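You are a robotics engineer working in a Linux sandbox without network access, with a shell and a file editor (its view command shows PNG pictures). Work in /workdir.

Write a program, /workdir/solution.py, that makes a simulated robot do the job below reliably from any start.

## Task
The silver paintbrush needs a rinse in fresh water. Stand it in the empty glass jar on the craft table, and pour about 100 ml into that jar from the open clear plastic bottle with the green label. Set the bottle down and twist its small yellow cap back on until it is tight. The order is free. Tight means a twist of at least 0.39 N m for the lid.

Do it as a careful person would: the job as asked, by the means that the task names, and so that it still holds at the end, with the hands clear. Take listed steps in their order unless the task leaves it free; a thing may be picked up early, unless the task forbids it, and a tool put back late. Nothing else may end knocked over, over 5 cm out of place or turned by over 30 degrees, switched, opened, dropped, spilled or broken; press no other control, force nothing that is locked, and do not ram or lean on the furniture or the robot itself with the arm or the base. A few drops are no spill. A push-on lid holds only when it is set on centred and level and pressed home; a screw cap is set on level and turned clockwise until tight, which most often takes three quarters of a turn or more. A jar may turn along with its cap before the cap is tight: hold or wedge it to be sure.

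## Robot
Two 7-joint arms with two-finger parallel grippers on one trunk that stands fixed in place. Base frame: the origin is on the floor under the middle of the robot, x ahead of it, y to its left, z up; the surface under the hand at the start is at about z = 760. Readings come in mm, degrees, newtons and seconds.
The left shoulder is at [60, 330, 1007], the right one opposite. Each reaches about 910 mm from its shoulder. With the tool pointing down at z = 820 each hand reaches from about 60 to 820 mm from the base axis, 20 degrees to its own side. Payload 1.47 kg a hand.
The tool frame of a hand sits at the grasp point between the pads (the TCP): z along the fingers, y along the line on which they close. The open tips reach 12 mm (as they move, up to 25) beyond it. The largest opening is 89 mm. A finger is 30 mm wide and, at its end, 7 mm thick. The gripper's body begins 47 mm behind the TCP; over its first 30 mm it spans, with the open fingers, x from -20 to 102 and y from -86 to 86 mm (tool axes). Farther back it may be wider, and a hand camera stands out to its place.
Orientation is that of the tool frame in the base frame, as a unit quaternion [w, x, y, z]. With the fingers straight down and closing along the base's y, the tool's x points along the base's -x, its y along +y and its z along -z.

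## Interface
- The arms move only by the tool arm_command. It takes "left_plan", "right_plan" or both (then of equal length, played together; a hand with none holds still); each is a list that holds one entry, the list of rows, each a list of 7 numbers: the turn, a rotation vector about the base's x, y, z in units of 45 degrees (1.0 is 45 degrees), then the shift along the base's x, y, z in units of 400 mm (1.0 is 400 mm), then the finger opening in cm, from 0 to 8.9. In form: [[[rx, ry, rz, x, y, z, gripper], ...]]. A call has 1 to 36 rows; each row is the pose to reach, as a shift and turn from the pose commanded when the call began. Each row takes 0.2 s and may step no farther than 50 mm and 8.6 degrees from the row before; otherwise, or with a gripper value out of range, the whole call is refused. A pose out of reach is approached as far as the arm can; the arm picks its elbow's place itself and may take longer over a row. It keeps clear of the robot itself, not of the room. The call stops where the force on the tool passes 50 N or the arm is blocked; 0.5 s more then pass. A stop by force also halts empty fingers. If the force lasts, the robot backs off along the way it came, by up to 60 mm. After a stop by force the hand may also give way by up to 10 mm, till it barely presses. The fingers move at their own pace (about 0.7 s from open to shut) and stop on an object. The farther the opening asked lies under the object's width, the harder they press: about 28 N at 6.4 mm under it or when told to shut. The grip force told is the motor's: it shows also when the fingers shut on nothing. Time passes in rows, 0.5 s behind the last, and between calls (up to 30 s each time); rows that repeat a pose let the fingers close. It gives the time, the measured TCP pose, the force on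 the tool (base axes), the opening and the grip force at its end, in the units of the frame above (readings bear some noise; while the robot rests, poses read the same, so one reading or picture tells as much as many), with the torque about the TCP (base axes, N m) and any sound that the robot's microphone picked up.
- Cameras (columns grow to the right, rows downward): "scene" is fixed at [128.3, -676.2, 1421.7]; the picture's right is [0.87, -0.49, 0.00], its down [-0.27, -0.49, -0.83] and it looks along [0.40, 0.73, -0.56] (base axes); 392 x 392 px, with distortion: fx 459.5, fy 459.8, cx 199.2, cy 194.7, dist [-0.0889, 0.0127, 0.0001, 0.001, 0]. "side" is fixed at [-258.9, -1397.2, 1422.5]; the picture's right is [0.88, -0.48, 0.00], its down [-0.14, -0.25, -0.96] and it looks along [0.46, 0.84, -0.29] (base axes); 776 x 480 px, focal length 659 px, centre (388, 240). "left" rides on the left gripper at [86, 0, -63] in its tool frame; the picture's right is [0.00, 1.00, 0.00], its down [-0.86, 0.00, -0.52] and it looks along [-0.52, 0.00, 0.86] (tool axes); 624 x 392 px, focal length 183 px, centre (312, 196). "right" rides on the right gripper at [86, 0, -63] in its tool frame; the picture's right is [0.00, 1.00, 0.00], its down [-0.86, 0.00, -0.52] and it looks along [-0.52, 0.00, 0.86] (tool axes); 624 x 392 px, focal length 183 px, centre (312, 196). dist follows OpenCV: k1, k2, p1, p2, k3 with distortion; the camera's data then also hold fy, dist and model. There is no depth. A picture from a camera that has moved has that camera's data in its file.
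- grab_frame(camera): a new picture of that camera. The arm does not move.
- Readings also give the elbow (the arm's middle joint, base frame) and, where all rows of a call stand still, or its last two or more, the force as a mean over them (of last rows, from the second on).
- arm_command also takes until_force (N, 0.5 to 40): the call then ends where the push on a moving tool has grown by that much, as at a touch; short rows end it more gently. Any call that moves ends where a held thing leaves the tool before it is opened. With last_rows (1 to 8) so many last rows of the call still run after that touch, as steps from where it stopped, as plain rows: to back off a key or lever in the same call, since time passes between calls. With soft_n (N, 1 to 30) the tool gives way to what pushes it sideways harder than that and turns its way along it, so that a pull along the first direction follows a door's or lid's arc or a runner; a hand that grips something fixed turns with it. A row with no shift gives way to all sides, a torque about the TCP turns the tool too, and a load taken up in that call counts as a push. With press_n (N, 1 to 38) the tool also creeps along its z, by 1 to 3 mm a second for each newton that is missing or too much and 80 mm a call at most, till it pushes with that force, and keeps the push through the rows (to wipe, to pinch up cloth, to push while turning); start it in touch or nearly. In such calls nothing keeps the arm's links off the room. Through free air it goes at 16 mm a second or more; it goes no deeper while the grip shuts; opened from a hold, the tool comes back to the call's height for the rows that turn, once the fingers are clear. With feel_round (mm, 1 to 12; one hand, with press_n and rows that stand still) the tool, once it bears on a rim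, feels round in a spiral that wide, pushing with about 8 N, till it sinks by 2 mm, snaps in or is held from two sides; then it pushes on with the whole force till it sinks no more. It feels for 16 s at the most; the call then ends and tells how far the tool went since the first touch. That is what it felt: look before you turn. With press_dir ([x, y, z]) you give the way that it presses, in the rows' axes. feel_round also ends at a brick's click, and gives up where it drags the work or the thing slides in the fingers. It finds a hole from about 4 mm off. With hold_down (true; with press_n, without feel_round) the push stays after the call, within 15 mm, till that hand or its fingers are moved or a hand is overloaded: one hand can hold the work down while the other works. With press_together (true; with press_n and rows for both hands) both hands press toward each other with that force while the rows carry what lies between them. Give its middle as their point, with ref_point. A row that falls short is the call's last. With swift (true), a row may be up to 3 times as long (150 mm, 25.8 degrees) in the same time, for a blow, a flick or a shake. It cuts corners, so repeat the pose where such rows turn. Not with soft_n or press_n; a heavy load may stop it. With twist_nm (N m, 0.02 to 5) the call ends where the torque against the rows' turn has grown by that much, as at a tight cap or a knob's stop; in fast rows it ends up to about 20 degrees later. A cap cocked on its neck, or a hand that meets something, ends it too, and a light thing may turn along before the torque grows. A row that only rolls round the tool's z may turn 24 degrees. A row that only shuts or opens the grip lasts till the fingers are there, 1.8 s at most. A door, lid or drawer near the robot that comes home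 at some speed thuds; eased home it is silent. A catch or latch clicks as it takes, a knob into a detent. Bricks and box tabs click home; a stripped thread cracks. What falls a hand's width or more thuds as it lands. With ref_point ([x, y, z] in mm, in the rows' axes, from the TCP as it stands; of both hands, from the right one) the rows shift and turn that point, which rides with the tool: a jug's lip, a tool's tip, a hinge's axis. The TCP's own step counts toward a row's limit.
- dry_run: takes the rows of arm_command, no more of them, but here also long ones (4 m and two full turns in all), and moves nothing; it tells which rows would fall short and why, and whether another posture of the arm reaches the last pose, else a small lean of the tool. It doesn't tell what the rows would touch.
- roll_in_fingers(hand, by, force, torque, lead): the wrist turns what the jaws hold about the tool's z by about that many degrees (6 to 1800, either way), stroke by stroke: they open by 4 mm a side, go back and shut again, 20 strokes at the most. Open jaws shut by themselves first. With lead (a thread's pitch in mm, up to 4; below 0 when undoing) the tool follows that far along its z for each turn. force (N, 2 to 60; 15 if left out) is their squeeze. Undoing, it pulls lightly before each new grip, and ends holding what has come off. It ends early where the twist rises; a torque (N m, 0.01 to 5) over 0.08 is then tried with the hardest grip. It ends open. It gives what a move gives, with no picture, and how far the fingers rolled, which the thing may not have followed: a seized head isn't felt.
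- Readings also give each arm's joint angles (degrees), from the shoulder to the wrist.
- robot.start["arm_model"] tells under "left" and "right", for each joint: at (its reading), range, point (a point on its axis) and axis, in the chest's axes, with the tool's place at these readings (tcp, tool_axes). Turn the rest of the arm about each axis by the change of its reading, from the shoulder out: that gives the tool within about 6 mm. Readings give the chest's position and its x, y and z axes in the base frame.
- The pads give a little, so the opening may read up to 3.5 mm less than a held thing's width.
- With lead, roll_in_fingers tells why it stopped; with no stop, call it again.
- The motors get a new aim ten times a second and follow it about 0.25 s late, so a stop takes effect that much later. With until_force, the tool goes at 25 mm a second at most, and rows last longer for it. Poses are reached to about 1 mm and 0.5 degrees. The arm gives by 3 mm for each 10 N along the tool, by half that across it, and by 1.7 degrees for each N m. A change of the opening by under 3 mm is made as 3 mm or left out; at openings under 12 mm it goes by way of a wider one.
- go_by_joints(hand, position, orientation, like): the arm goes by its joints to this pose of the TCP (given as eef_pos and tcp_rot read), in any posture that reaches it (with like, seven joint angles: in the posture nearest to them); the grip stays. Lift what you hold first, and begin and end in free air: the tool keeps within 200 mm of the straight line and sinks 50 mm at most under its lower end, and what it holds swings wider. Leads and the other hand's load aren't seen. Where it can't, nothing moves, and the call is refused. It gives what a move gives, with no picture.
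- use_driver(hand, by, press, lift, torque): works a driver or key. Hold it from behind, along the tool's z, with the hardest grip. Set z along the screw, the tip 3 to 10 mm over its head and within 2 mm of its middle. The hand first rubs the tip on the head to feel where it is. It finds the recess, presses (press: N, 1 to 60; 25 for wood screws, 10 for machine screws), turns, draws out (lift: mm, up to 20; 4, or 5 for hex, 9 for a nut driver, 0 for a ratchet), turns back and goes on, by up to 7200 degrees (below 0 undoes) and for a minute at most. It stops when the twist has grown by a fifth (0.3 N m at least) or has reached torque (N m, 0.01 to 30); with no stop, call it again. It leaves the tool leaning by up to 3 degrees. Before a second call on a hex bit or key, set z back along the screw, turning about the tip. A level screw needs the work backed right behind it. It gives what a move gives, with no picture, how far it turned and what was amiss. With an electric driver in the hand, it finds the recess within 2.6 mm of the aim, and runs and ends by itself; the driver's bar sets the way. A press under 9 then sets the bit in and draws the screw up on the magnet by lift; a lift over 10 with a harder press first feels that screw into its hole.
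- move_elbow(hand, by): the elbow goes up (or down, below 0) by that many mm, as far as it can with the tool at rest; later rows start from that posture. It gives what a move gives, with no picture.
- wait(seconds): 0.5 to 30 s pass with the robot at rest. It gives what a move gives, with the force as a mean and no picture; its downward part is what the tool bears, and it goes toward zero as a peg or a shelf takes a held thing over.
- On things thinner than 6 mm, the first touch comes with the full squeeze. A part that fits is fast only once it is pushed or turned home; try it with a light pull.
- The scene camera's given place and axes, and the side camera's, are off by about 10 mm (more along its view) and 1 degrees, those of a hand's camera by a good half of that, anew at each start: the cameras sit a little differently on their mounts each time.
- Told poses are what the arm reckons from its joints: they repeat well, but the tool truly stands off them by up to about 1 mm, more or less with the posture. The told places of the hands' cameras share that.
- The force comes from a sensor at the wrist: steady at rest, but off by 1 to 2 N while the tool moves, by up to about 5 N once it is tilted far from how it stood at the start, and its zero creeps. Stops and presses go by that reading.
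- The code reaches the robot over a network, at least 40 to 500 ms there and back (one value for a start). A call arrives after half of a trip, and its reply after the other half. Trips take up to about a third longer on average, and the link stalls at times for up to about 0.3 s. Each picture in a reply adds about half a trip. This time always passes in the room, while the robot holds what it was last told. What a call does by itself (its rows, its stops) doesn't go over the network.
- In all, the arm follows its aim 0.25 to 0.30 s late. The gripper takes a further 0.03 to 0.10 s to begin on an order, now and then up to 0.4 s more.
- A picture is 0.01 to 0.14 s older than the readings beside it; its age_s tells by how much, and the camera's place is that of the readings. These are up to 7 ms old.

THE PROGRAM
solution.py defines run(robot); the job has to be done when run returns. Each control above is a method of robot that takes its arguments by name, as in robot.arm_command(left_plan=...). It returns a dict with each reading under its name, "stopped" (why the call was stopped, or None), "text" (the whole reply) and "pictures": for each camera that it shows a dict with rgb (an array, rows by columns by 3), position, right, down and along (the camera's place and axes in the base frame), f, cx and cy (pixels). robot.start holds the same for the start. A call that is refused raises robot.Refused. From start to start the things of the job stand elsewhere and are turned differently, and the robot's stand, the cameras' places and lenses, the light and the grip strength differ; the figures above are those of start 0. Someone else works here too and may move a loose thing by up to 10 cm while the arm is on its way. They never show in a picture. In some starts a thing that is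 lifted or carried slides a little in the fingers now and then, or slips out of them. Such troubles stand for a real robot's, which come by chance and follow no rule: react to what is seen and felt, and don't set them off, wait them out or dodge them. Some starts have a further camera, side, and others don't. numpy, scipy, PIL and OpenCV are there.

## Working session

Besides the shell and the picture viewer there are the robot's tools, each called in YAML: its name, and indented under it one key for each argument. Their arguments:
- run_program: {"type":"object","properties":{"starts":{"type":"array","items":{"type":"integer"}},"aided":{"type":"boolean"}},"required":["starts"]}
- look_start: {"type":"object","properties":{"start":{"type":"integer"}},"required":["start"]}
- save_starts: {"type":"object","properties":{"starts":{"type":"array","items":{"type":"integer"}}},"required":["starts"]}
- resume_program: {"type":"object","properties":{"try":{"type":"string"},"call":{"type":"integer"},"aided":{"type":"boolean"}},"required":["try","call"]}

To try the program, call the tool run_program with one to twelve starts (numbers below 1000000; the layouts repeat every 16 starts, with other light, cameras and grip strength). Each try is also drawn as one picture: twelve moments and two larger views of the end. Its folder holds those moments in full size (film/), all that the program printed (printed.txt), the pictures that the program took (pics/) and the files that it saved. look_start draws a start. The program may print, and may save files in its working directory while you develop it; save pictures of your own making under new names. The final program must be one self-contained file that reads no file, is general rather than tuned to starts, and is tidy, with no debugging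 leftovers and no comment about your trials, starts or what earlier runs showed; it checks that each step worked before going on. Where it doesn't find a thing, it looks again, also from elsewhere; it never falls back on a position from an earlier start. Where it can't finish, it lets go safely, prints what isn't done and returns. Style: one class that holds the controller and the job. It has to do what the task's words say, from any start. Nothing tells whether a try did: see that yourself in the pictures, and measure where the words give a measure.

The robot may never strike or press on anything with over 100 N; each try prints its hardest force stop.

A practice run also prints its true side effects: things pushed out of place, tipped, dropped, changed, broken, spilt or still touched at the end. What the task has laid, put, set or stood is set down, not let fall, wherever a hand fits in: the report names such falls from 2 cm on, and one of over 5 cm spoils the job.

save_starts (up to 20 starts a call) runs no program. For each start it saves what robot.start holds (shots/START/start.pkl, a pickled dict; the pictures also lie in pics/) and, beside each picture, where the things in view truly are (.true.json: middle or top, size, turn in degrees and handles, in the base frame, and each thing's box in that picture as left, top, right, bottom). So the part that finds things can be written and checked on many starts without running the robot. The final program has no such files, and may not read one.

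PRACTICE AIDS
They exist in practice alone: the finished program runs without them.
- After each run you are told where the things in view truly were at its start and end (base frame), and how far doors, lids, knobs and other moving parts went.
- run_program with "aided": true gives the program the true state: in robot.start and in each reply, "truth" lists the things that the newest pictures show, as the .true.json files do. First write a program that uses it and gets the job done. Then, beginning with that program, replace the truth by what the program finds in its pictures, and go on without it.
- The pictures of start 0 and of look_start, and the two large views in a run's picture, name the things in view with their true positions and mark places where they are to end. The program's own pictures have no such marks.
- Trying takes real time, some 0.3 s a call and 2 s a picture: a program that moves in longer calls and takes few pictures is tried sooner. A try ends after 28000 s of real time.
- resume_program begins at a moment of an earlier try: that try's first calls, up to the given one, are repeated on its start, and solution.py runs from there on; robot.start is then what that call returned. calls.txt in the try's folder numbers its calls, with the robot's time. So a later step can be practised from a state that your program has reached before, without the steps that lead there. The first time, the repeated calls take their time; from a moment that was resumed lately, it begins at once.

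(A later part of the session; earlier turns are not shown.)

```bash
cd /workdir/dev; wc -l *.py; cat core.py
```

```text
    43 base.py
    10 bias.py
    22 bias0.py
    14 br.py
    10 br2.py
     6 br3.py
    60 cam.py
    23 capt.py
    25 colt.py
    13 colt2.py
   536 core.py
    10 cr.py
     9 ev1.py
    24 ev2.py
    14 ev3.py
    14 fing.py
    49 fing2.py
    13 fl.py
   301 job.py
    46 kin.py
    13 lab.py
    15 lie.py
    15 lv.py
     8 lv2.py
    17 lv3.py
     9 lv4.py
    17 maps.py
    12 mont.py
    43 off.py
    15 rect.py
   216 see.py
    10 show.py
    16 sit.py
    17 sit2.py
    11 sit3.py
    17 st.py
    19 sv.py
    17 t1.py
    12 t2.py
     9 th.py
    37 tplan.py
     8 tw.py
    10 v1.py
    73 wrap_aided.py
    37 wrap_flow.py
    47 wrap_slide.py
    44 wrap_tol.py
  2006 total
"""Pour 100 ml of water into the jar, cap the bottle and stand the paintbrush in the jar.

Lengths are in mm, angles in degrees unless said otherwise, and a pose is (position, axes).
"""
from functools import partial
from itertools import product

import cv2
import numpy as np
from scipy.ndimage import gaussian_filter, map_coordinates
from scipy.optimize import least_squares
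from scipy.spatial.transform import Rotation

UP = np.array([0.0, 0.0, 1.0])
SIDE = {"left": 1, "right": -1}
OTHER = {"left": "right", "right": "left"}
TABLE = 760.0
OPEN = 89.0
TIP = 25.3

# The things of the job.
DOSE = 100.0
BOTTLE_OUTLINE = ([0, 130, 187, 194, 195, 202, 203, 213], [32, 32, 13, 13, 16, 16, 13, 13])
LIP_HEIGHT, LIP_RADIUS, COLLAR_HEIGHT = 213.0, 12.0, 198.2
CAP_HEIGHT, CAP_RADIUS, SEAT = 13.0, 16.0, 6.5
JAR_HEIGHT, JAR_RADIUS, JAR_FLOOR = 100.0, 39.5, 4.3
ML_PER_MM, ML_PER_NEWTON = 5.0, 102.0
POUR_READY = 56.0
TIGHT = 0.5
ATTEMPTS = 15
BRUSH_LENGTH = 213.0
SOLIDS = {"bottle": [(33, 145), (25, 170), (18, 218)], "jar": [(44, 101)]}

# How well a thing must fit a picture near its last place, how well anywhere, and the search step.
FITS = {"jar": (0.4, 0.64, 8), "bottle": (0.45, 0.7, 3), "capped": (0.3, 0.42, 4),
        "cap": (0.25, 0.4, 6), "brush": (0.45, 0.72, None)}
TABLE_MIDDLE, TABLE_REACH = np.array([480.0, 0.0, TABLE]), (310, 600)
LOOKOUTS = [(470, 100), (470, -100), (330, 260), (330, -260), (470, 360), (470, -360)]

# Balls (x, y, z, radius) that fill a hand, in its tool frame.
HAND = np.array([
    [0, 36, -72, 24], [0, -36, -72, 24], [0, 0, -72, 26], [0, 22, -105, 36], [0, -22, -105, 36],
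    [0, 0, -140, 43], [0, 0, -175, 45], [0, 0, -212, 48], [0, 0, -250, 50],
    [-45, 0, -115, 26], [87, 0, -64, 20], [62, 0, -100, 15]], float)
FINGER = np.array([[7, 4, 12, 9], [-7, 4, 12, 9], [0, 8, -12, 15], [0, 20, -32, 15]], float)

# Balls that fill the arms' pedestals and the mast, in the base frame.
TRUNK = np.array([[60, 330 * side, z, 75] for side in (1, -1) for z in (800, 900, 1000)]
                 + [[-100, 0, z, 50] for z in range(800, 1500, 80)], float)

# The hand camera's nominal mount, and the outline of one open finger, in the tool frame.
MOUNT = np.array([86.2, 0.0, -63.2])
MOUNT_AXES = np.array([[0, 1, 0], [-0.8563, 0, -0.5165], [-0.5165, 0, 0.8563]])
FINGER_EDGES = np.array([
    [[-14.44, -44.4, 6.6], [-14.44, -44.4, -20.4]], [[10.3, -44.4, 10.9], [-9.7, -44.4, 10.9]],
    [[15.88, -49.3, 9.8], [15.88, -46, 9.8]], [[15.88, -51.2, -2.4], [15.88, -51.2, 7.6]],
    [[8.54, -57.71, -24.4], [8.54, -57.71, -9.4]], [[8.96, -73.3, -44.4], [8.96, -67.33, -38.4]]])


def unit(v):
    return v / np.linalg.norm(v, axis=-1, keepdims=True)


def heading(angle):
    a = np.radians(angle)
    return np.stack([np.cos(a), np.sin(a), np.zeros_like(a)], -1)


def turn(axis, angle):
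    return Rotation.from_rotvec(unit(axis) * np.radians(angle)).as_matrix()


def axes(along, camera_side):
    """Tool axes with the fingers along one direction and the camera toward another."""
    z = unit(along)
    x = unit(camera_side - z * (camera_side @ z))
    return np.column_stack([x, np.cross(z, x), z])


def sample(image, uv):
    return map_coordinates(image, [uv[..., 1], uv[..., 0]], order=1, mode="nearest")


def project(view, points):
    local = (points - view["place"]) @ view["axes"].T
    return view["centre"] + view["f"] * local[..., :2] / np.maximum(local[..., 2:], 1e-3)


def strongest_rise(image, spots, normals, reach):
    """Where, within reach along each normal, the image rises most steeply, and by how much."""
    steps = np.arange(-reach - 1, reach + 1.01, 0.25)
    profiles = sample(image, spots[:, None] + steps[:, None] * normals[:, None])
    rises, steps = profiles[:, 8:] - profiles[:, :-8], steps[4:-4]
    weights = np.maximum(rises - 0.6 * rises.max(1, keepdims=True), 0)
    weights *= np.abs(steps - steps[rises.argmax(1), None]) < 1.7
    return weights @ steps / (weights.sum(1) + 1e-9), rises.max(1)


class BrushRinser:
    def __init__(self, robot):
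        self.robot = robot
        self.now = robot.start
        self.aim = {hand: self.pose(hand) for hand in SIDE}
        self.opening = {hand: self.now[hand + "_gripper_width"] for hand in SIDE}
        self.model = robot.start["arm_model"]
        self.chest = np.array(robot.start["chest position"])
        self.mount_error = {hand: np.zeros(6) for hand in SIDE}
        self.camera_shift = {}
        for hand in SIDE:
            place, tool = self.pose(hand)
            told = robot.start["pictures"][hand]["position"]
            self.camera_shift[hand] = place + tool @ MOUNT - told
        self.at = {}
        self.unsure = {"jar", "bottle", "cap", "brush"}
        self.brush_along, self.brush_views = None, []
        self.poured = 0.0
        self.capped = False
        self.cap_flipped = False
        self.exits = {}
        self.variety = 0.0
        self.dice = np.random.default_rng(0)

    # ---------------------------------------------------------------- moving

    def call(self, control, **arguments):
        reply = getattr(self.robot, control)(**arguments)
        if "t" in reply:
            self.now = reply
        return reply

    def pose(self, hand):
        tool = Rotation.from_quat(self.now[hand + "_tcp_rot"], scalar_first=True).as_matrix()
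        return np.array(self.now[hand + "_eef_pos"], float), tool

    def joints(self, hand):
        return np.radians(self.now[hand + "_joint angles"])

    def width(self, hand):
        return self.now[hand + "_gripper_width"]

    def rows(self, hand, poses, origin):
        return [[*Rotation.from_matrix(tool @ origin[1].T).as_rotvec(degrees=True) / 45,
                 *(place - origin[0]) / 400, self.opening[hand] / 10] for place, tool in poses]

    def move(self, hand, poses, step=45.0, swing=8.0, **stops):
        """Go through the poses in straight lines; tell whether the move ran to its end."""
        way = [self.aim[hand]]
        for place, tool in poses:
            start, start_tool = way[-1]
            spin = Rotation.from_matrix(tool @ start_tool.T).as_rotvec()
            count = int(max(np.linalg.norm(place - start) / step,
                            np.degrees(np.linalg.norm(spin)) / swing)) + 1
            way += [(start + (place - start) * k / count,
                     Rotation.from_rotvec(spin * k / count).as_matrix() @ start_tool)
                    for k in range(1, count + 1)]
        for first in range(1, len(way), 36):
            part = way[first:first + 36]
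            plan = {hand + "_plan": [self.rows(hand, part, self.aim[hand])]}
            if self.call("arm_command", **plan, **stops)["stopped"]:
                self.aim[hand] = self.pose(hand)
                return False
            arrived = np.linalg.norm(self.pose(hand)[0] - part[-1][0]) < 6
            self.aim[hand] = part[-1] if arrived else self.pose(hand)
        return True

    def go(self, hand, poses, **pace):
        """A move through free air, which has to arrive."""
        if not self.move(hand, poses, **pace):
            raise RuntimeError(f"the {hand} hand was stopped: {self.now['stopped']}")
        if np.linalg.norm(self.aim[hand][0] - poses[-1][0]) > 1:
            raise RuntimeError(f"the {hand} hand fell short")

    def touch(self, hand, place, force):
        """Feel toward a place until the hand is held up twice at one spot; tell whether it was."""
        for count in range(5):
            start = self.aim[hand][0]
            if self.move(hand, [(place, self.aim[hand][1])], step=4, until_force=force):
                return False
            if count and np.linalg.norm(self.aim[hand][0] - start) < 4:
                break
        return True

    def shifted(self, hand, shift):
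        return self.aim[hand][0] + shift, self.aim[hand][1]

    def grip(self, hand, opening):
        self.opening[hand] = opening
        self.move(hand, [self.aim[hand]])
        return self.width(hand)

    # ---------------------------------------------------------------- planning

    def chain(self, hand, q):
        """TCP, tool axes, joint points and joint axes for many postures (radians) at once."""
        model = self.model[hand]
        spin = np.tile(np.eye(3), (len(q), 1, 1))
        shift = np.tile(self.chest, (len(q), 1))
        points, hinges = [], []
        for angle, point, axis in zip((q - np.radians(model["at"])).T,
                                      np.array(model["point"]), unit(np.array(model["axis"]))):
            points.append(spin @ point + shift)
            hinges.append(spin @ axis)
            spin = spin @ Rotation.from_rotvec(angle[:, None] * axis).as_matrix()
            shift = points[-1] - spin @ point
        return (spin @ model["tcp"] + shift, spin @ np.transpose(model["tool_axes"]),
                np.stack(points, 1), np.stack(hinges, 1))

    def solve(self, hand, q, places, tools, rounds, centring=0.0):
        """Postures near q that reach the poses by the least joint motion, and what is missed."""
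        low, high = np.radians(self.model[hand]["range"]).T
        for _ in range(rounds):
            tcp, tool, points, hinges = self.chain(hand, q)
            spin = Rotation.from_matrix(tools @ tool.transpose(0, 2, 1)).as_rotvec()
            miss = np.concatenate([(places - tcp) / 300, spin], 1)
            rates = np.concatenate([np.cross(hinges, tcp[:, None] - points) / 300, hinges], 2)
            pull = -centring * ((2 * q - low - high) / (high - low)) ** 5
            rest = miss - np.einsum("nji,nj->ni", rates, pull)
            gram = rates.transpose(0, 2, 1) @ rates + 1e-3 * np.eye(6)
            change = pull + (rates @ np.linalg.solve(gram, rest[..., None]))[..., 0]
            change /= np.maximum(1, np.abs(change).max(1, keepdims=True) / 0.4)
            q = np.clip(q + change, low, high)
        return q, np.abs(miss).max(1)

    def balls(self, hand, q, opening):
        """Centres and radii of balls that fill fingers, hand, forearm and upper arm."""
        tcp, tool, points, hinges = self.chain(hand, q)
        finger = FINGER + [0, opening / 2, 0, 0]
        parts = np.vstack([finger, finger * [1, -1, 1, 1], HAND])
        near = tcp[:, None] + parts[:, :3] @ tool.transpose(0, 2, 1)
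        shoulder, elbow, wrist = points[:, 1], points[:, 3], points[:, 5]
        bend = elbow + (wrist - elbow) * 0.05
        bend = wrist + hinges[:, 4] * np.sum((bend - wrist) * hinges[:, 4], 1, keepdims=True)
        arm = [wrist + (bend - wrist) * k for k in (0, 0.2, 0.4, 0.6, 0.8)]
        arm += [elbow + (shoulder - elbow) * k for k in (0, 0.3, 0.6)]
        radii = np.r_[parts[:, 3], 56, 52, 52, 55, 62, 85, 75, 75]
        return np.concatenate([near, np.stack(arm, 1)], 1), radii

    def arm_balls(self, hand, posture):
        centres, radii = self.balls(hand, posture[None], self.opening[hand])
        return np.column_stack([centres[0], radii])

    def clearance(self, hand, q, opening, robot_balls, things, load=None):
        """Least distance of each posture from table, far furniture, things and robot."""
        centres, radii = self.balls(hand, q, opening)
        out = np.hypot(centres[..., 0], centres[..., 1])
        height = centres[..., 2] - TABLE
        clutter = np.interp(out, [480, 540, 600, 760, 800], [5, 15, 22, 28, 65])
        gaps = [3 * (height - radii - clutter)[:, 2 * len(FINGER):],
                np.where(height + radii > 440, 780, 880) - out - radii]
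        if load is not None:
            centres = np.concatenate([load[..., :3], centres], 1)
            radii = np.r_[load[0, :, 3], radii]
        for name in things:
            out = np.linalg.norm(centres[..., :2] - self.at[name][:2], axis=-1)
            for radius, top in SOLIDS[name]:
                over = np.maximum(centres[..., 2] - TABLE - top, 0)
                gaps.append(np.hypot(np.maximum(out - radius, 0), over) - radii)
        outer = centres[:, :-2]
        squares = (np.sum(outer ** 2, -1)[..., None] + np.sum(robot_balls[:, :3] ** 2, -1)
                   - 2 * outer @ robot_balls[:, :3].T)
        gaps.append((np.sqrt(np.abs(squares)) - robot_balls[:, 3]).min(-1) - radii[:-2])
        return np.min([gap.min(1) for gap in gaps], 0)

    def plan(self, hand, options, opening, things, keep_off=()):
        """Rank the options, each a way through poses, with the posture to begin it in.

        An option may carry a load (balls in the tool frame) from its pose number "loaded" on.
        """
        current = self.joints(hand)
        low, high = np.radians(self.model[hand]["range"]).T
        robot_balls = np.vstack([TRUNK, self.arm_balls(OTHER[hand], self.joints(OTHER[hand])), *keep_off])
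        places = np.array([[pose[0] for pose in option["way"]] for option in options])
        tools = np.array([[pose[1] for pose in option["way"]] for option in options])
        loads = np.array([option.get("load", [[0, 0, -100, 1]]) for option in options], float)

        _, firsts, entry = np.unique(np.c_[places[:, 0], tools[:, 0].reshape(-1, 9)].round(3),
                                     axis=0, return_index=True, return_inverse=True)
        seeds = np.array([current] + [np.radians([base, 10, 0, 110, roll, 80, spin])
                                      for base in (-40, 40) for roll in (-100, 0, 100)
                                      for spin in (-120, 0, 120)])
        goal = np.repeat(firsts, len(seeds))
        q = np.tile(seeds, (len(firsts), 1))
        q, _ = self.solve(hand, q, places[goal, 0], tools[goal, 0], 20, centring=0.25)
        q, miss = self.solve(hand, q, places[goal, 0], tools[goal, 0], 4)
        grouped = q.reshape(len(firsts), len(seeds), 7)
        alike = np.abs(grouped[:, :, None] - grouped[:, None]).max(-1) < 0.35
        alike &= (miss < 0.01).reshape(len(firsts), 1, len(seeds))
        miss[np.tril(alike, -1).any(-1).ravel()] = 1
        everything = [name for name in SOLIDS if name in self.at]
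        start_gap = self.clearance(hand, current[None], self.opening[hand], robot_balls, everything)
        for share in np.linspace(0.1, 1, 10):
            gap = self.clearance(hand, current + share * (q - current), self.opening[hand],
                                 robot_balls, everything)
            miss[gap < min(20, start_gap[0] - 2)] = 1
        pick = (entry.reshape(-1, 1) * len(seeds) + np.arange(len(seeds))).ravel()
        which = np.repeat(np.arange(len(options)), len(seeds))
        q, miss = q[pick], miss[pick]

        q, which = q[miss < 0.01], which[miss < 0.01]
        postures = q[:, None]
        worst = np.tile([1e3, 1e3, 0.0], (len(q), 1))
        for leg in range(1, places.shape[1]):
            shift = places[:, leg] - places[:, leg - 1]
            spin = Rotation.from_matrix(tools[:, leg] @ tools[:, leg - 1].transpose(0, 2, 1)).as_rotvec()
            size = np.maximum(np.linalg.norm(shift, axis=1) / 40, np.linalg.norm(spin, axis=1) / 0.17)
            count = int(size[which].max(initial=0)) + 1
            for k in range(1, count + 1):
                if not len(q):
                    return []
                place = (places[:, leg - 1] + shift * k / count)[which]
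                tool = (Rotation.from_rotvec(spin * k / count).as_matrix() @ tools[:, leg - 1])[which]
                before = q
                q, miss = self.solve(hand, q, place, tool, 3)
                load = None
                if leg > options[0].get("loaded", np.inf):
                    load = loads[which]
                    load[..., :3] = place[:, None] + load[..., :3] @ tool.transpose(0, 2, 1)
                gap = self.clearance(hand, q, opening, robot_balls, things, load)
                slack = np.degrees(np.minimum(q - low, high - q))
                slack[:, 3] = np.minimum(slack[:, 3], np.degrees(q[:, 3]) - 32)
                rate = np.abs(q - before).max(1) / np.maximum(size[which] / count, 0.1)
                worst = np.c_[np.minimum(worst[:, 0], gap), np.minimum(worst[:, 1], slack.min(1)),
                              np.maximum(worst[:, 2], rate)]
                fine = (miss < 0.01) & (gap > 1) & (slack.min(1) > 2)
                q, which, postures, worst = q[fine], which[fine], postures[fine], worst[fine]
            postures = np.concatenate([postures, q[:, None]], 1)
        cost = (6 * np.maximum(0, 1 - worst[:, 0] / 30) ** 2 + 4 * np.maximum(0, 1 - worst[:, 1] / 25) ** 2
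                + 3 * worst[:, 2] + 0.12 * np.abs(postures[:, 0] - current).sum(1)
                + self.dice.uniform(0, self.variety, len(q)))
        ranked = [dict(options[i], hand=hand, postures=on_the_way, cost=c + options[i].get("cost", 0))
                  for i, on_the_way, c in zip(which, postures, cost)]
        return sorted(ranked, key=lambda plan: plan["cost"])

    @staticmethod
    def least_cost(plans):
        return min([plan["cost"] for plan in plans], default=np.inf)

    def enter(self, plans):
        """Take up the first pose of the best plan that the robot agrees to; return that plan."""
        for plan in sorted(plans, key=lambda plan: plan["cost"])[:8]:
            hand, way = plan["hand"], plan["way"]
            quaternion = Rotation.from_matrix(way[0][1]).as_quat(scalar_first=True)
            try:
                self.call("go_by_joints", hand=hand, position=way[0][0].tolist(),
                          orientation=quaternion.tolist(), like=np.degrees(plan["postures"][0]).tolist())
            except self.robot.Refused:
                continue
            self.aim[hand] = way[0]
            if self.now["stopped"]:
                self.aim[hand] = self.pose(hand)
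                raise RuntimeError(f"the {hand} hand was stopped: {self.now['stopped']}")
            trial = {hand + "_plan": [self.rows(hand, way[1:], way[0])]}
            if "fall short" not in self.call("dry_run", **trial)["text"]:
                return plan
        raise RuntimeError("no clear way was found")

    def park_pose(self, hand):
        side = SIDE[hand]
        return np.array([310.0, 420.0 * side, 1150.0]), axes(-UP - 0.45 * heading(90 * side), heading(180))

    def park(self, hand):
        pose = self.park_pose(hand)
        if np.linalg.norm(self.aim[hand][0] - pose[0]) > 5:
            self.enter(self.plan(hand, [{"way": [pose, pose]}], self.opening[hand], []))

    # ---------------------------------------------------------------- ways

    def bottle_way(self, angle, stations=((85, 250), (62, 115))):
        """From stations (behind, above) to a grip round the bottle, with the fingers nearly level."""
        ahead = heading(angle)
        tool = axes(ahead - 0.12 * UP, UP)
        hold = self.at["bottle"] + 82 * UP + 5 * ahead
        return [(hold - behind * ahead + above * UP, tool) for behind, above in (*stations, (0, 0))]

    def pour_pose(self, angle, tilt):
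        """The pose that tips the bottle forward with its lip low over the jar's middle."""
        ahead = heading(angle)
        back = np.interp(tilt, [0, 45, 85], [60, 2, 6])
        heights = np.arange(LIP_HEIGHT + 1)
        along, across = heights - LIP_HEIGHT, np.interp(heights, *BOTTLE_OUTLINE) - LIP_RADIUS
        sin, cos = np.sin(np.radians(tilt)), np.cos(np.radians(tilt))
        spare = np.interp(tilt, [0, 40, 70], [40, 30, 14])
        floor = np.interp(along * sin + across * cos - back, [-100, -52], [55, JAR_HEIGHT + spare])
        lip = self.at["jar"] - back * ahead + np.max(floor - along * cos + across * sin) * UP
        tip = turn(np.cross(UP, ahead), tilt)
        reach = (LIP_HEIGHT - 82) * UP + (LIP_RADIUS - 5) * ahead
        return lip - tip @ reach, tip @ axes(ahead - 0.12 * UP, UP)

    def pour_plans(self):
        options = []
        pours = {angle: [self.pour_pose(angle, tilt) for tilt in (0, 25, 50, 75, 100)]
                 for angle in range(0, 360, 15)}
        for angle in range(0, 360, 15):
            way = self.bottle_way(angle)
            hold, tool = way[-1]
            load = [[*tool.T @ (self.at["bottle"] + height * UP - hold), radius]
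                    for height, radius in ((30, 33), (75, 33), (120, 33), (160, 22))]
            for swing in range(-150, 151, 15):
                options.append({
                    "way": way + [(hold + 140 * UP, tool)] + pours[(angle + swing) % 360],
                    "approach": partial(self.bottle_way, angle), "load": load, "loaded": 2,
                    "angle": angle + swing, "cost": abs(swing) / 150})
        return [plan for hand in SIDE for plan in self.plan(hand, options, OPEN, ["jar"])]

    @staticmethod
    def view_way(target, azimuth, elevation, distance, roll):
        """Down to a pose that aims the hand's camera at the target."""
        along = -unit(heading(azimuth) + np.tan(np.radians(elevation)) * UP)
        tool = turn(along, roll) @ axes(along, UP) @ axes(MOUNT_AXES[2], -MOUNT_AXES[1]).T
        place = target - distance * along - tool @ MOUNT
        return [(np.r_[place[:2], max(place[2], TABLE + 290)], tool), (place, tool)]

    def watch_plans(self, work):
        """Ways for the free hand to a view of the jar from the side, clear of the working arm."""
        jar, ahead = self.at["jar"], heading(work["angle"])
        keep_off = [self.arm_balls(work["hand"], posture) for posture in work["postures"][-5:]]
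        keep_off += [[*jar - 115 * ahead + 130 * UP, 75], [*jar - 45 * ahead + 150 * UP, 50]]
        options = [{"way": self.view_way(jar + 35 * UP, work["angle"] + aside, elevation, distance, roll),
                    "cost": distance / 50 + elevation / 10}
                   for aside, elevation, distance, roll
                   in product(range(-100, 101, 25), (28, 42), (190, 260, 350), (0, 75, -75, 180))]
        return self.plan(OTHER[work["hand"]], options, OPEN, ["jar"], keep_off)

    def hold_plans(self, hand, twist):
        """Ways to hold the bottle that leave room for the other hand's twist."""
        approaches = [partial(self.bottle_way, angle, ((behind, 250), (85, 45)))
                      for angle, behind in product(range(0, 360, 15), (85, 125, 170))]
        keep_off = [self.arm_balls(twist["hand"], twist["postures"][-1])[2 * len(FINGER):]]
        options = [{"way": way(), "approach": way} for way in approaches]
        return self.plan(hand, options, OPEN, ["jar"], keep_off)

    @staticmethod
    def leaning(angle, lean):
        """Tool axes that point down, with the hand leaning toward the side of its camera."""
        side = heading(angle)
        return axes(-UP - np.tan(np.radians(lean)) * side, side)

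    def cap_grip(self, underside, angle, lean):
        tool = self.leaning(angle, lean)
        rise = 1.5 + 7.5 * abs(np.sin(np.radians(2 * lean)))
        return underside + rise * UP - TIP * tool[:, 2], tool

    @staticmethod
    def from_above(hold, tool, height):
        top = np.r_[(hold - 100 * tool[:, 2])[:2], TABLE + height]
        return [(top, tool), (hold - 45 * tool[:, 2], tool), (hold, tool)]

    def cap_way(self, angle, lean):
        return self.from_above(*self.cap_grip(self.at["cap"], angle, lean), 290)

    def over_neck(self, angle, lean, rise):
        return self.cap_grip(self.at["bottle"] + (LIP_HEIGHT + rise) * UP, angle, lean)

    def cap_plans(self, goal, hands):
        """Ways to pick the cap up and to carry it to the goal, the place of its underside."""
        options = []
        for angle, lean, swing in product(range(0, 360, 15), (0, 12, 24, -15, -30), (0, 45, -45)):
            way = self.cap_way(angle, lean)
            hold, tool = way[-1]
            over = self.cap_grip(goal, angle + swing, lean)
            clear = np.r_[(hold - 25 * tool[:, 2])[:2], over[0][2]]
            options.append({
                "way": way + [(clear, tool), over], "approach": partial(self.cap_way, angle, lean),
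                "angle": angle + swing, "lean": lean, "cost": abs(lean) / 6 + abs(swing) / 200})
        return [plan for hand in hands for plan in self.plan(hand, options, 50, list(SOLIDS))]

    def twist_way(self, angle):
        return self.from_above(*self.over_neck(angle, 0, -SEAT), 340)

    def twist_plans(self, hand):
        options = [{"way": self.twist_way(angle), "approach": partial(self.twist_way, angle)}
                   for angle in range(0, 360, 15)]
        return self.plan(hand, options, 50, ["jar"])

    def quarter_turn(self, angle, upright):
        """Poses that take the cap by a corner of the pads, tip it by 90 degrees and put it back."""
        pinch = np.array([0, 0, TIP - 4] if upright else [-11, 0, TIP - 3])
        heights = (CAP_RADIUS, 12) if upright else (CAP_HEIGHT / 2, CAP_RADIUS + 3)
        poses = []
        for lean, height in ((-56, heights[0]), (-50, 32), (-11, 32), (28, 32), (34, heights[1])):
            tool = self.leaning(angle, lean)
            poses.append((self.at["cap"] + height * UP - tool @ pinch, tool))
        return poses

    def flip_way(self, angle):
        return self.from_above(*self.quarter_turn(angle, False)[0], 270)

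    def flip_plans(self):
        options = []
        for angle in range(0, 360, 15):
            way = self.flip_way(angle) + self.quarter_turn(angle, False)[1:]
            options.append({"way": way + self.from_above(*way[-1], 290)[1::-1], "angle": angle,
                            "approach": partial(self.flip_way, angle)})
        return [plan for hand in SIDE for plan in self.plan(hand, options, 50, list(SOLIDS))]

    def brush_way(self, lean, roll, side, rise, pull):
        """Down to a pinch of the brush's handle, clear of the lamp above it."""
        end, along = self.at["brush"], self.brush_along
        level = unit(along * [1, 1, 0])
        tool = turn(level, roll) @ axes(-UP + np.tan(np.radians(lean)) * level, -side * level)
        spot = end + 55 * along
        sink = 15 * abs(tool[2, 0]) + 22 * abs(tool[2, 1])
        tips = max(spot[2] - 9, TABLE + 1.5 + sink)
        hold = spot + tool[:, 2] * ((tips - spot[2]) / tool[2, 2] - TIP)
        top = np.r_[(hold + pull)[:2], TABLE + 310]
        return [(place, tool) for place in (top, hold + rise * UP, hold + 70 * UP, hold)]

    def brush_in(self, pose):
        """The tip and the direction of the lying brush in the frame of a pose."""
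        end, along = self.at["brush"], self.brush_along
        return pose[1].T @ (end + BRUSH_LENGTH * along - pose[0]), pose[1].T @ along

    def stand_way(self, tip, along, angle):
        """Into the jar and away, with a brush whose tip and direction are given in the tool frame."""
        out = heading(angle)
        poses = []
        for lean, across, height in ((20, -10, 245), (20, -10, 120), (26, -26, 35), (33, -29, 8)):
            down = -np.sin(np.radians(lean)) * out - np.cos(np.radians(lean)) * UP
            tool = axes(down, out) @ axes(along, np.array([0.0, 0.0, 1.0])).T
            poses.append((self.at["jar"] + across * out + height * UP - tool @ tip, tool))
        place, tool = poses[-1]
        return poses + [(place - 45 * tool[:, 2], tool), (place - 60 * tool[:, 2] + 190 * UP, tool)]

    def brush_plans(self, hand):
        inward = unit((np.array([60, 330 * SIDE[hand], 0]) - self.at["brush"]) * [1, 1, 0])
        options = []
        for lean, roll, side, (rise, pull) in product(
                (0, 15, 30, -15), (0, 12, -12), (1, -1), ((240, 60), (200, 120), (130, 190))):
            approach = partial(self.brush_way, lean, roll, side, rise, pull * inward)
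            way = approach()
            tip, along = self.brush_in(way[-1])
            load = [[*tip - along * k, 6] for k in range(0, 220, 35)]
            options += [{"way": way + way[1::-1] + self.stand_way(tip, along, angle), "approach": approach,
                         "load": load, "loaded": 3, "angle": angle, "cost": abs(lean) / 30 + abs(roll) / 8}
                        for angle in range(0, 360, 20)]
        return self.plan(hand, options, 30, ["bottle"])
```

```bash
cd /workdir/dev; cat cam.py see.py
```

```text
    # ---------------------------------------------------------------- cameras

    def calibrate(self, hand, picture):
        """Find how a hand's camera sits on its mount, from the outline of the open fingers."""
        grey = picture["rgb"].mean(2)
        starts, ends = FINGER_EDGES[:, :1], FINGER_EDGES[:, 1:]
        points = (starts + np.linspace(0, 1, 8)[:, None] * (ends - starts)).reshape(-1, 3)
        ways = np.repeat((ends - starts)[:, 0], 8, 0)
        points, ways = np.r_[points, points * [1, -1, 1]], np.r_[ways, ways * [-1, 1, -1]]

        def pixels(shift, spin, spots=points):
            view = {"place": MOUNT, "axes": Rotation.from_rotvec(spin, degrees=True).as_matrix() @ MOUNT_AXES,
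                    "f": picture["f"], "centre": np.array([picture["cx"], picture["cy"]]) - 0.5}
            return project(view, spots - shift)

        error = np.zeros(6)
        normals = unit(pixels(0, error[3:], points + 0.01 * ways) - pixels(0, error[3:])) @ [[0, -1], [1, 0]]
        steps = np.arange(-21, 22, 1.5)
        shifts = np.array(list(product(steps[3:-3], steps[3:-3], steps))) @ MOUNT_AXES
        spots, shades = pixels(shifts[:, None], error[3:]), np.log(gaussian_filter(grey, 1) + 10)
        contrast = sample(shades, spots + 3 * normals) - sample(shades, spots - 3 * normals)
        error[:3] = shifts[np.clip(contrast, -0.6, 0.6).mean(1).argmax()]

        for reach in (5, 2.5, 2.5):
            spots = pixels(error[:3], error[3:])
            offsets, rises = strongest_rise(gaussian_filter(grey, 0.7), spots, normals, reach)
            edges = spots + offsets[:, None] * normals
            seen = (rises > 8) & (spots[:, 1] < len(grey) - 4)

            def misses(guess):
                miss = np.sum((pixels(guess[:3], guess[3:]) - edges) * normals, 1) * seen / 0.5
                return np.r_[np.sign(miss) * np.sqrt(np.log1p(miss ** 2)), guess / [5, 5, 7, 0.4, 0.4, 0.4]]

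            error = least_squares(misses, error).x
        self.mount_error[hand] = error

    def view(self, hand, picture):
        """A picture's brightness and colours, with the true place and axes of its camera."""
        told = np.array([picture["right"], picture["down"], picture["along"]])
        error = self.mount_error[hand]
        logs = np.log(picture["rgb"].astype(np.float32) + 8)
        light = logs.mean(2)
        colour = logs - light[..., None]
        greyish = (np.abs(colour).max(2) < 0.15) & (light > 4.2) & (light < 5.45)
        if greyish.mean() > 0.01:
            colour -= np.median(colour[greyish], 0)
        green = gaussian_filter(colour[..., 1] - colour[..., 0], 0.7)
        yellow = gaussian_filter(colour[..., 1] - colour[..., 2], 0.6)
        golden = np.interp(-green / np.maximum(yellow, 0.1), [0.03, 0.1, 0.4, 0.6], [0, 1, 1, 0])
        plain = (np.interp(np.hypot(green, yellow), [0.1, 0.25], [1, 0])
                 * np.interp(light - np.median(light), [-0.4, -0.15], [0, 1]))
        return {"place": picture["position"] + self.camera_shift[hand] + told.T @ MOUNT_AXES @ error[:3],
                "axes": Rotation.from_rotvec(error[3:], degrees=True).as_matrix() @ told,
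                "f": picture["f"], "centre": np.array([picture["cx"], picture["cy"]]) - 0.5,
                "light": light, "white": gaussian_filter(logs.min(2), 0.5), "green": green, "yellow": yellow, "plain": plain,
                "gold": golden * np.clip((yellow - 0.1) / 0.6, 0, 1)}

    def look(self, hand):
        return self.view(hand, self.call("grab_frame", camera=hand)["pictures"][hand])

    # ---------------------------------------------------------------- finding things

    @staticmethod
    def read(view, layer, points):
        """A layer of the view at points in the room; not a number outside the picture."""
        uv = project(view, points)
        return map_coordinates(view[layer], [uv[..., 1], uv[..., 0]], order=1, cval=np.nan)

    @staticmethod
    def outline(view, places, radius, low, high):
        """Points round the silhouettes of upright cylinders."""
        toward = view["place"] - places
        facing = np.degrees(np.arctan2(toward[:, 1:2], toward[:, :1]))
        seen = np.degrees(np.arccos(np.minimum(radius / np.hypot(toward[:, :1], toward[:, 1:2]), 1)))
        arc, side = np.linspace(-0.9, 0.9, 10), np.linspace(0.2, 0.8, 3)
        angles = facing + np.hstack([seen * arc, 180 + (180 - seen) * arc, seen * np.repeat([1, -1], 3)])
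        heights = low + (high - low) * np.r_[0 * arc, 0 * arc + 1, side, side]
        return places[:, None] + radius * heading(angles) + heights[:, None] * UP

    def edge(self, view, layer, places, radius, low, high, margin):
        """A layer just inside and just outside the silhouettes of upright cylinders."""
        return [self.read(view, layer, self.outline(view, places, radius + m, low - m, high + m))
                for m in (-margin, margin)]

    def match_jar(self, view, places, margin):
        inside, outside = self.edge(view, "green", places, 41.5, 2, JAR_HEIGHT, margin)
        pale = np.interp(inside, [0.16, 0.25], [1, 0]) * np.interp(outside, [-0.15, -0.06], [0.4, 1])
        return np.nan_to_num(np.clip((inside - outside) / 0.07, -1, 1) * pale).mean(1)

    def match_gold(self, view, places, margin, low, high):
        inside, outside = self.edge(view, "yellow", places, CAP_RADIUS + 0.4, low, high, margin)
        step = (inside - outside) / (np.abs(inside) + np.abs(outside) + 0.3)
        gold = self.read(view, "gold", self.outline(view, places, CAP_RADIUS - 4, low + 2, high - 1))
        return np.nan_to_num(step).mean(1) * np.minimum(3 * np.nan_to_num(gold).mean(1), 1)

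    def match_cap(self, view, places, margin):
        around = np.nan_to_num(self.read(view, "light", self.outline(view, places, 25, 0, CAP_HEIGHT)))
        return self.match_gold(view, places, margin, 0, CAP_HEIGHT - 1.2) / (1 + 3 * around.std(1))

    def match_capped(self, view, places, margin):
        return self.match_gold(view, places, margin, COLLAR_HEIGHT - 2, LIP_HEIGHT + 5)

    def match_collar(self, view, places, margin):
        circle = heading(np.arange(0, 360, 18))
        collar, round_it, within = (self.read(view, "yellow", places[:, None] + radius * circle + COLLAR_HEIGHT * UP)
                                    for radius in (15, 19 + margin, 5))
        rise = np.minimum(collar - round_it, collar - within)
        return np.nan_to_num(np.tanh(rise / 0.18)).mean(1)

    def match_bottle(self, view, places, margin):
        below, label, above = (self.read(view, "light", self.outline(view, places, 30, z, z)[:, 2:8])
                               for z in (50, 90, 128))
        pale = np.nan_to_num(np.clip((label - np.maximum(below, above)) / 0.12, -1, 1)).mean(1)
        return self.match_collar(view, places, margin) * (1 + 0.4 * pale)

    def best_place(self, match, views, middle, reach, coarse):
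        """The place on the table where a thing fits the views best, and how well it fits."""
        for step in (coarse, coarse / 3, 0.4):
            xs, ys = (np.arange(-half, half + 0.01, step) for half in np.broadcast_to(reach, 2))
            places = middle + np.stack(np.meshgrid(xs, ys, 0), -1).reshape(-1, 3)
            fits = []
            for view in views:
                margin = max(0.7 * step, 1.2 * np.linalg.norm(middle - view["place"]) / view["f"])
                fits.append(np.concatenate([match(view, part, min(margin, 6))
                                            for part in np.array_split(places, len(places) // 5000 + 1)]))
            best = np.sum(np.maximum(fits, 0) ** (2 if step == coarse else 1), 0).argmax()
            middle, reach = places[best], 1.4 * step
        return middle, np.array(fits)[:, best]

    def match_brush(self, view, ends, alongs, margin):
        """A white ridge that starts as a point on a calm ground and thickens along its way."""
        steps = np.r_[-14:0:4, 2:30:5, 35:141:7][:, None]
        points = ends[:, None] + steps * alongs[:, None]
        sideways = unit(np.cross(alongs, view["place"] - ends))[:, None]
        half = np.interp(steps, [0, 100], [1.3, 5.3])
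        ridge = np.minimum(*(self.read(view, "white", points + side * np.maximum(half - margin, 0) * sideways)
                             - self.read(view, "white", points + side * (half + margin) * sideways)
                             for side in (1, -1)))
        ridge = np.nan_to_num(np.tanh(ridge / 0.08))
        point = ridge[:, 4:10].mean(1) - np.maximum(ridge[:, :4], 0).mean(1) / 2
        ground = np.hstack([self.read(view, "plain", points[:, :12:2] + k * sideways) for k in (-18, -9, 9, 18)])
        bare = np.nan_to_num(ground).mean(1) ** 2
        return np.sqrt(np.maximum(point, 0)) * ridge[:, 10:].mean(1) * (0.5 + 0.5 * bare)

    def best_brush(self, views, middle, reach, pitches):
        """The handle's end and the direction of the brush that fit best; the last view is searched."""
        def lying(end, yaw, pitch):
            return end, unit(heading(yaw) + np.tan(np.radians(pitch))[..., None] * UP)

        def fits(view, guesses):
            margin = 1.2 * np.linalg.norm(middle - view["place"]) / view["f"]
            return np.concatenate([self.match_brush(view, *lying(part[:, :3], *part[:, 3:].T), margin)
                                   for part in np.array_split(guesses, len(guesses) // 10000 + 1)])

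        view = views[-1]
        ridges = cv2.morphologyEx(view["white"], cv2.MORPH_TOPHAT, np.ones((7, 7)))
        ridges -= cv2.medianBlur(np.uint8(100 * np.minimum(ridges, 2)), 11) / 15
        pixels = np.argwhere(ridges > 0.04)[:, ::-1]
        rays = np.c_[(pixels - view["centre"]) / view["f"], np.ones(len(pixels))] @ view["axes"]
        ends = view["place"] + rays * (TABLE + 2 - view["place"][2]) / np.minimum(rays[:, 2:], -0.01)
        ends = ends[np.all(np.abs(ends - middle)[:, :2] < reach, 1)]
        ends = np.r_[ends[::len(ends) // 1500 + 1], [middle]]
        guesses = np.array([[*end, yaw, pitches[0]] for end in ends for yaw in range(0, 360, 3)])
        best = guesses[fits(view, guesses).argmax()]
        for step in (2, 1, 0.4):
            grid = np.arange(-2, 2.1) * step
            guesses = np.array([[*best[:3] + 3 * a * heading(best[3]) + b * heading(best[3] + 90), best[3] + c, pitch]
                                for a, b, c, pitch in product(grid, grid, np.arange(-3, 3.1, 0.5) * step, pitches)])
            marks = np.array([fits(view, guesses) for view in views])
            best = guesses[marks.sum(0).argmax()]
        return *lying(best[:3], *best[3:]), marks[:, marks.sum(0).argmax()]

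    def water_added(self, view, before, already):
        """The ml that came into the jar between two views from one place, or 0 if none shows.

        Water lights up the near wall, from the former level to the present one.
        """
        change = view["light"] - before["light"]
        toward = view["place"] - self.at["jar"]
        arc = heading(np.degrees(np.arctan2(toward[1], toward[0])) + np.arange(-50, 51, 2))
        heights = np.arange(-4, 60, 0.25)
        wall = self.at["jar"] + JAR_RADIUS * arc + heights[:, None, None] * UP
        shade = np.median(sample(gaussian_filter(change, 0.5), project(view, wall)), 1)
        rises = gaussian_filter(shade, 4, order=1) * 12
        low = np.argmax(rises - (np.abs(heights - JAR_FLOOR - already / ML_PER_MM) > 4))
        darkest = np.minimum.accumulate(shade[low + 6:])[:-6]
        falls = np.minimum(-rises[low + 12:], 2 * (darkest - shade[low - 6]))
        depth = heights[low + 12 + falls.argmax()] - heights[low]
        return ML_PER_MM * depth - (0 if already else 5) if min(rises[low], falls.max()) > 0.06 else 0.0

    def shows_open_side(self, view):
        """A cap that lies open side up has a bright rim round a dark inside."""
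        rim, inside = (self.read(view, "light", self.at["cap"] + CAP_HEIGHT * UP
                                 + radius * heading(np.arange(0, 360, 15))) for radius in (14.5, 8))
        return np.median(rim) - np.median(inside) > 0.15

    def bottle_has_slid(self, hand):
        """The collar shows in the hand's own camera only once the bottle has slid far down."""
        view, (place, tool) = self.look(hand), self.pose(hand)
        frame = tool @ axes(heading(0) - 0.12 * UP, UP).T
        middles = np.array(list(product(range(-23, 14, 2), range(-6, 7, 2), np.arange(34, 103, 1.5))))
        arc = heading(np.arange(90, 271, 12))
        on, *off = (self.read(view, "gold", place + (middles[:, None] + radius * arc + rise * UP) @ frame.T)
                    for radius, rise in ((15.5, 0), (19, -5), (11, 6)))
        return np.nan_to_num(on - np.maximum(*off)).mean(1).max() > 0.35

    def brush_stands(self, view, before):
        """Tell whether a slim thing that leans from floor to rim has come into the jar."""
        change = dict(view, light=np.abs(view["light"] - before["light"]))
        out = heading(np.arange(0, 360, 3))[:, None]
        along = 72 * out + 98 * UP
        line = self.at["jar"] - 36 * out + JAR_FLOOR * UP + np.linspace(0.35, 1.3, 20)[:, None] * along
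        sideways = 11 * unit(np.cross(along, view["place"] - line))
        on, *off = (self.read(change, "light", line + k * sideways) for k in (0, 1, -1))
        return np.mean(on - np.maximum(*off) > 0.03, 1).max() > 0.5

    def locate(self, name, views, near):
        """Look for a thing near its last place or all over the table; tell whether it was seen."""
        middle, reach = (self.at[name], 125) if near else (TABLE_MIDDLE, TABLE_REACH)
        if name == "brush":
            place, along, fits = self.best_brush(views, middle, reach, [5])
            if fits.max() < FITS[name][not near]:
                return False
            same = near and np.linalg.norm(place - self.at[name]) < 30
            self.brush_views = (self.brush_views if same else []) + views
            if same:
                place, along, _ = self.best_brush(self.brush_views, place, 10, np.arange(0, 17, 1.5))
            self.brush_along = along
        else:
            kinds = [name] if name != "bottle" else ["capped", "bottle"][::1 if self.capped else -1]
            for kind in kinds[:1 if near else 2]:
                place, fits = self.best_place(getattr(self, "match_" + kind), views, middle, reach, FITS[kind][2])
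                if fits.max() > FITS[kind][not near]:
                    break
            else:
                return False
            if name == "bottle":
                self.capped = kind == "capped"
        self.at[name] = place
        self.unsure.discard(name)
        return True

    def find(self, *names):
        """Look for the things whose places are in doubt, from one lookout after another."""
        for name in [name for name in names if name in self.unsure]:
            last = self.at.get(name, TABLE_MIDDLE)
            for spot in sorted(LOOKOUTS, key=lambda spot: np.linalg.norm(spot - last[:2])):
                hand = "left" if spot[1] > 0 else "right"
                options = [{"way": [(np.r_[spot, TABLE + 310], self.leaning(180 + swing, 0))] * 2,
                            "cost": abs(swing) / 20} for swing in range(-60, 61, 30)]
                plans = self.plan(hand, options, OPEN, [])
                if plans:
                    self.enter(plans)
                    view = self.look(hand)
                    self.park(hand)
                    if self.locate(name, [view], False):
                        break
            else:
                raise LookupError(f"the {name} is nowhere to be seen")
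            if name == "cap":
                self.cap_flipped = self.shows_open_side(view)

    def confirm(self, hand, name):
        """Look at a thing once more and refine its place, which must still suit the plan."""
        view, before = self.look(hand), self.at[name]
        if not self.locate(name, [view], True):
            self.unsure.add(name)
            raise RuntimeError(f"the {name} is not where it was")
        if np.linalg.norm(self.at[name] - before) > (30 if name == "brush" else 12):
            raise RuntimeError(f"the {name} has moved")
        if name == "cap" and np.linalg.norm(view["place"] - before) < 240:
            expected, self.cap_flipped = self.cap_flipped, self.shows_open_side(view)
            if self.cap_flipped != expected:
                raise RuntimeError("the cap lies the other way up")
        return view
```

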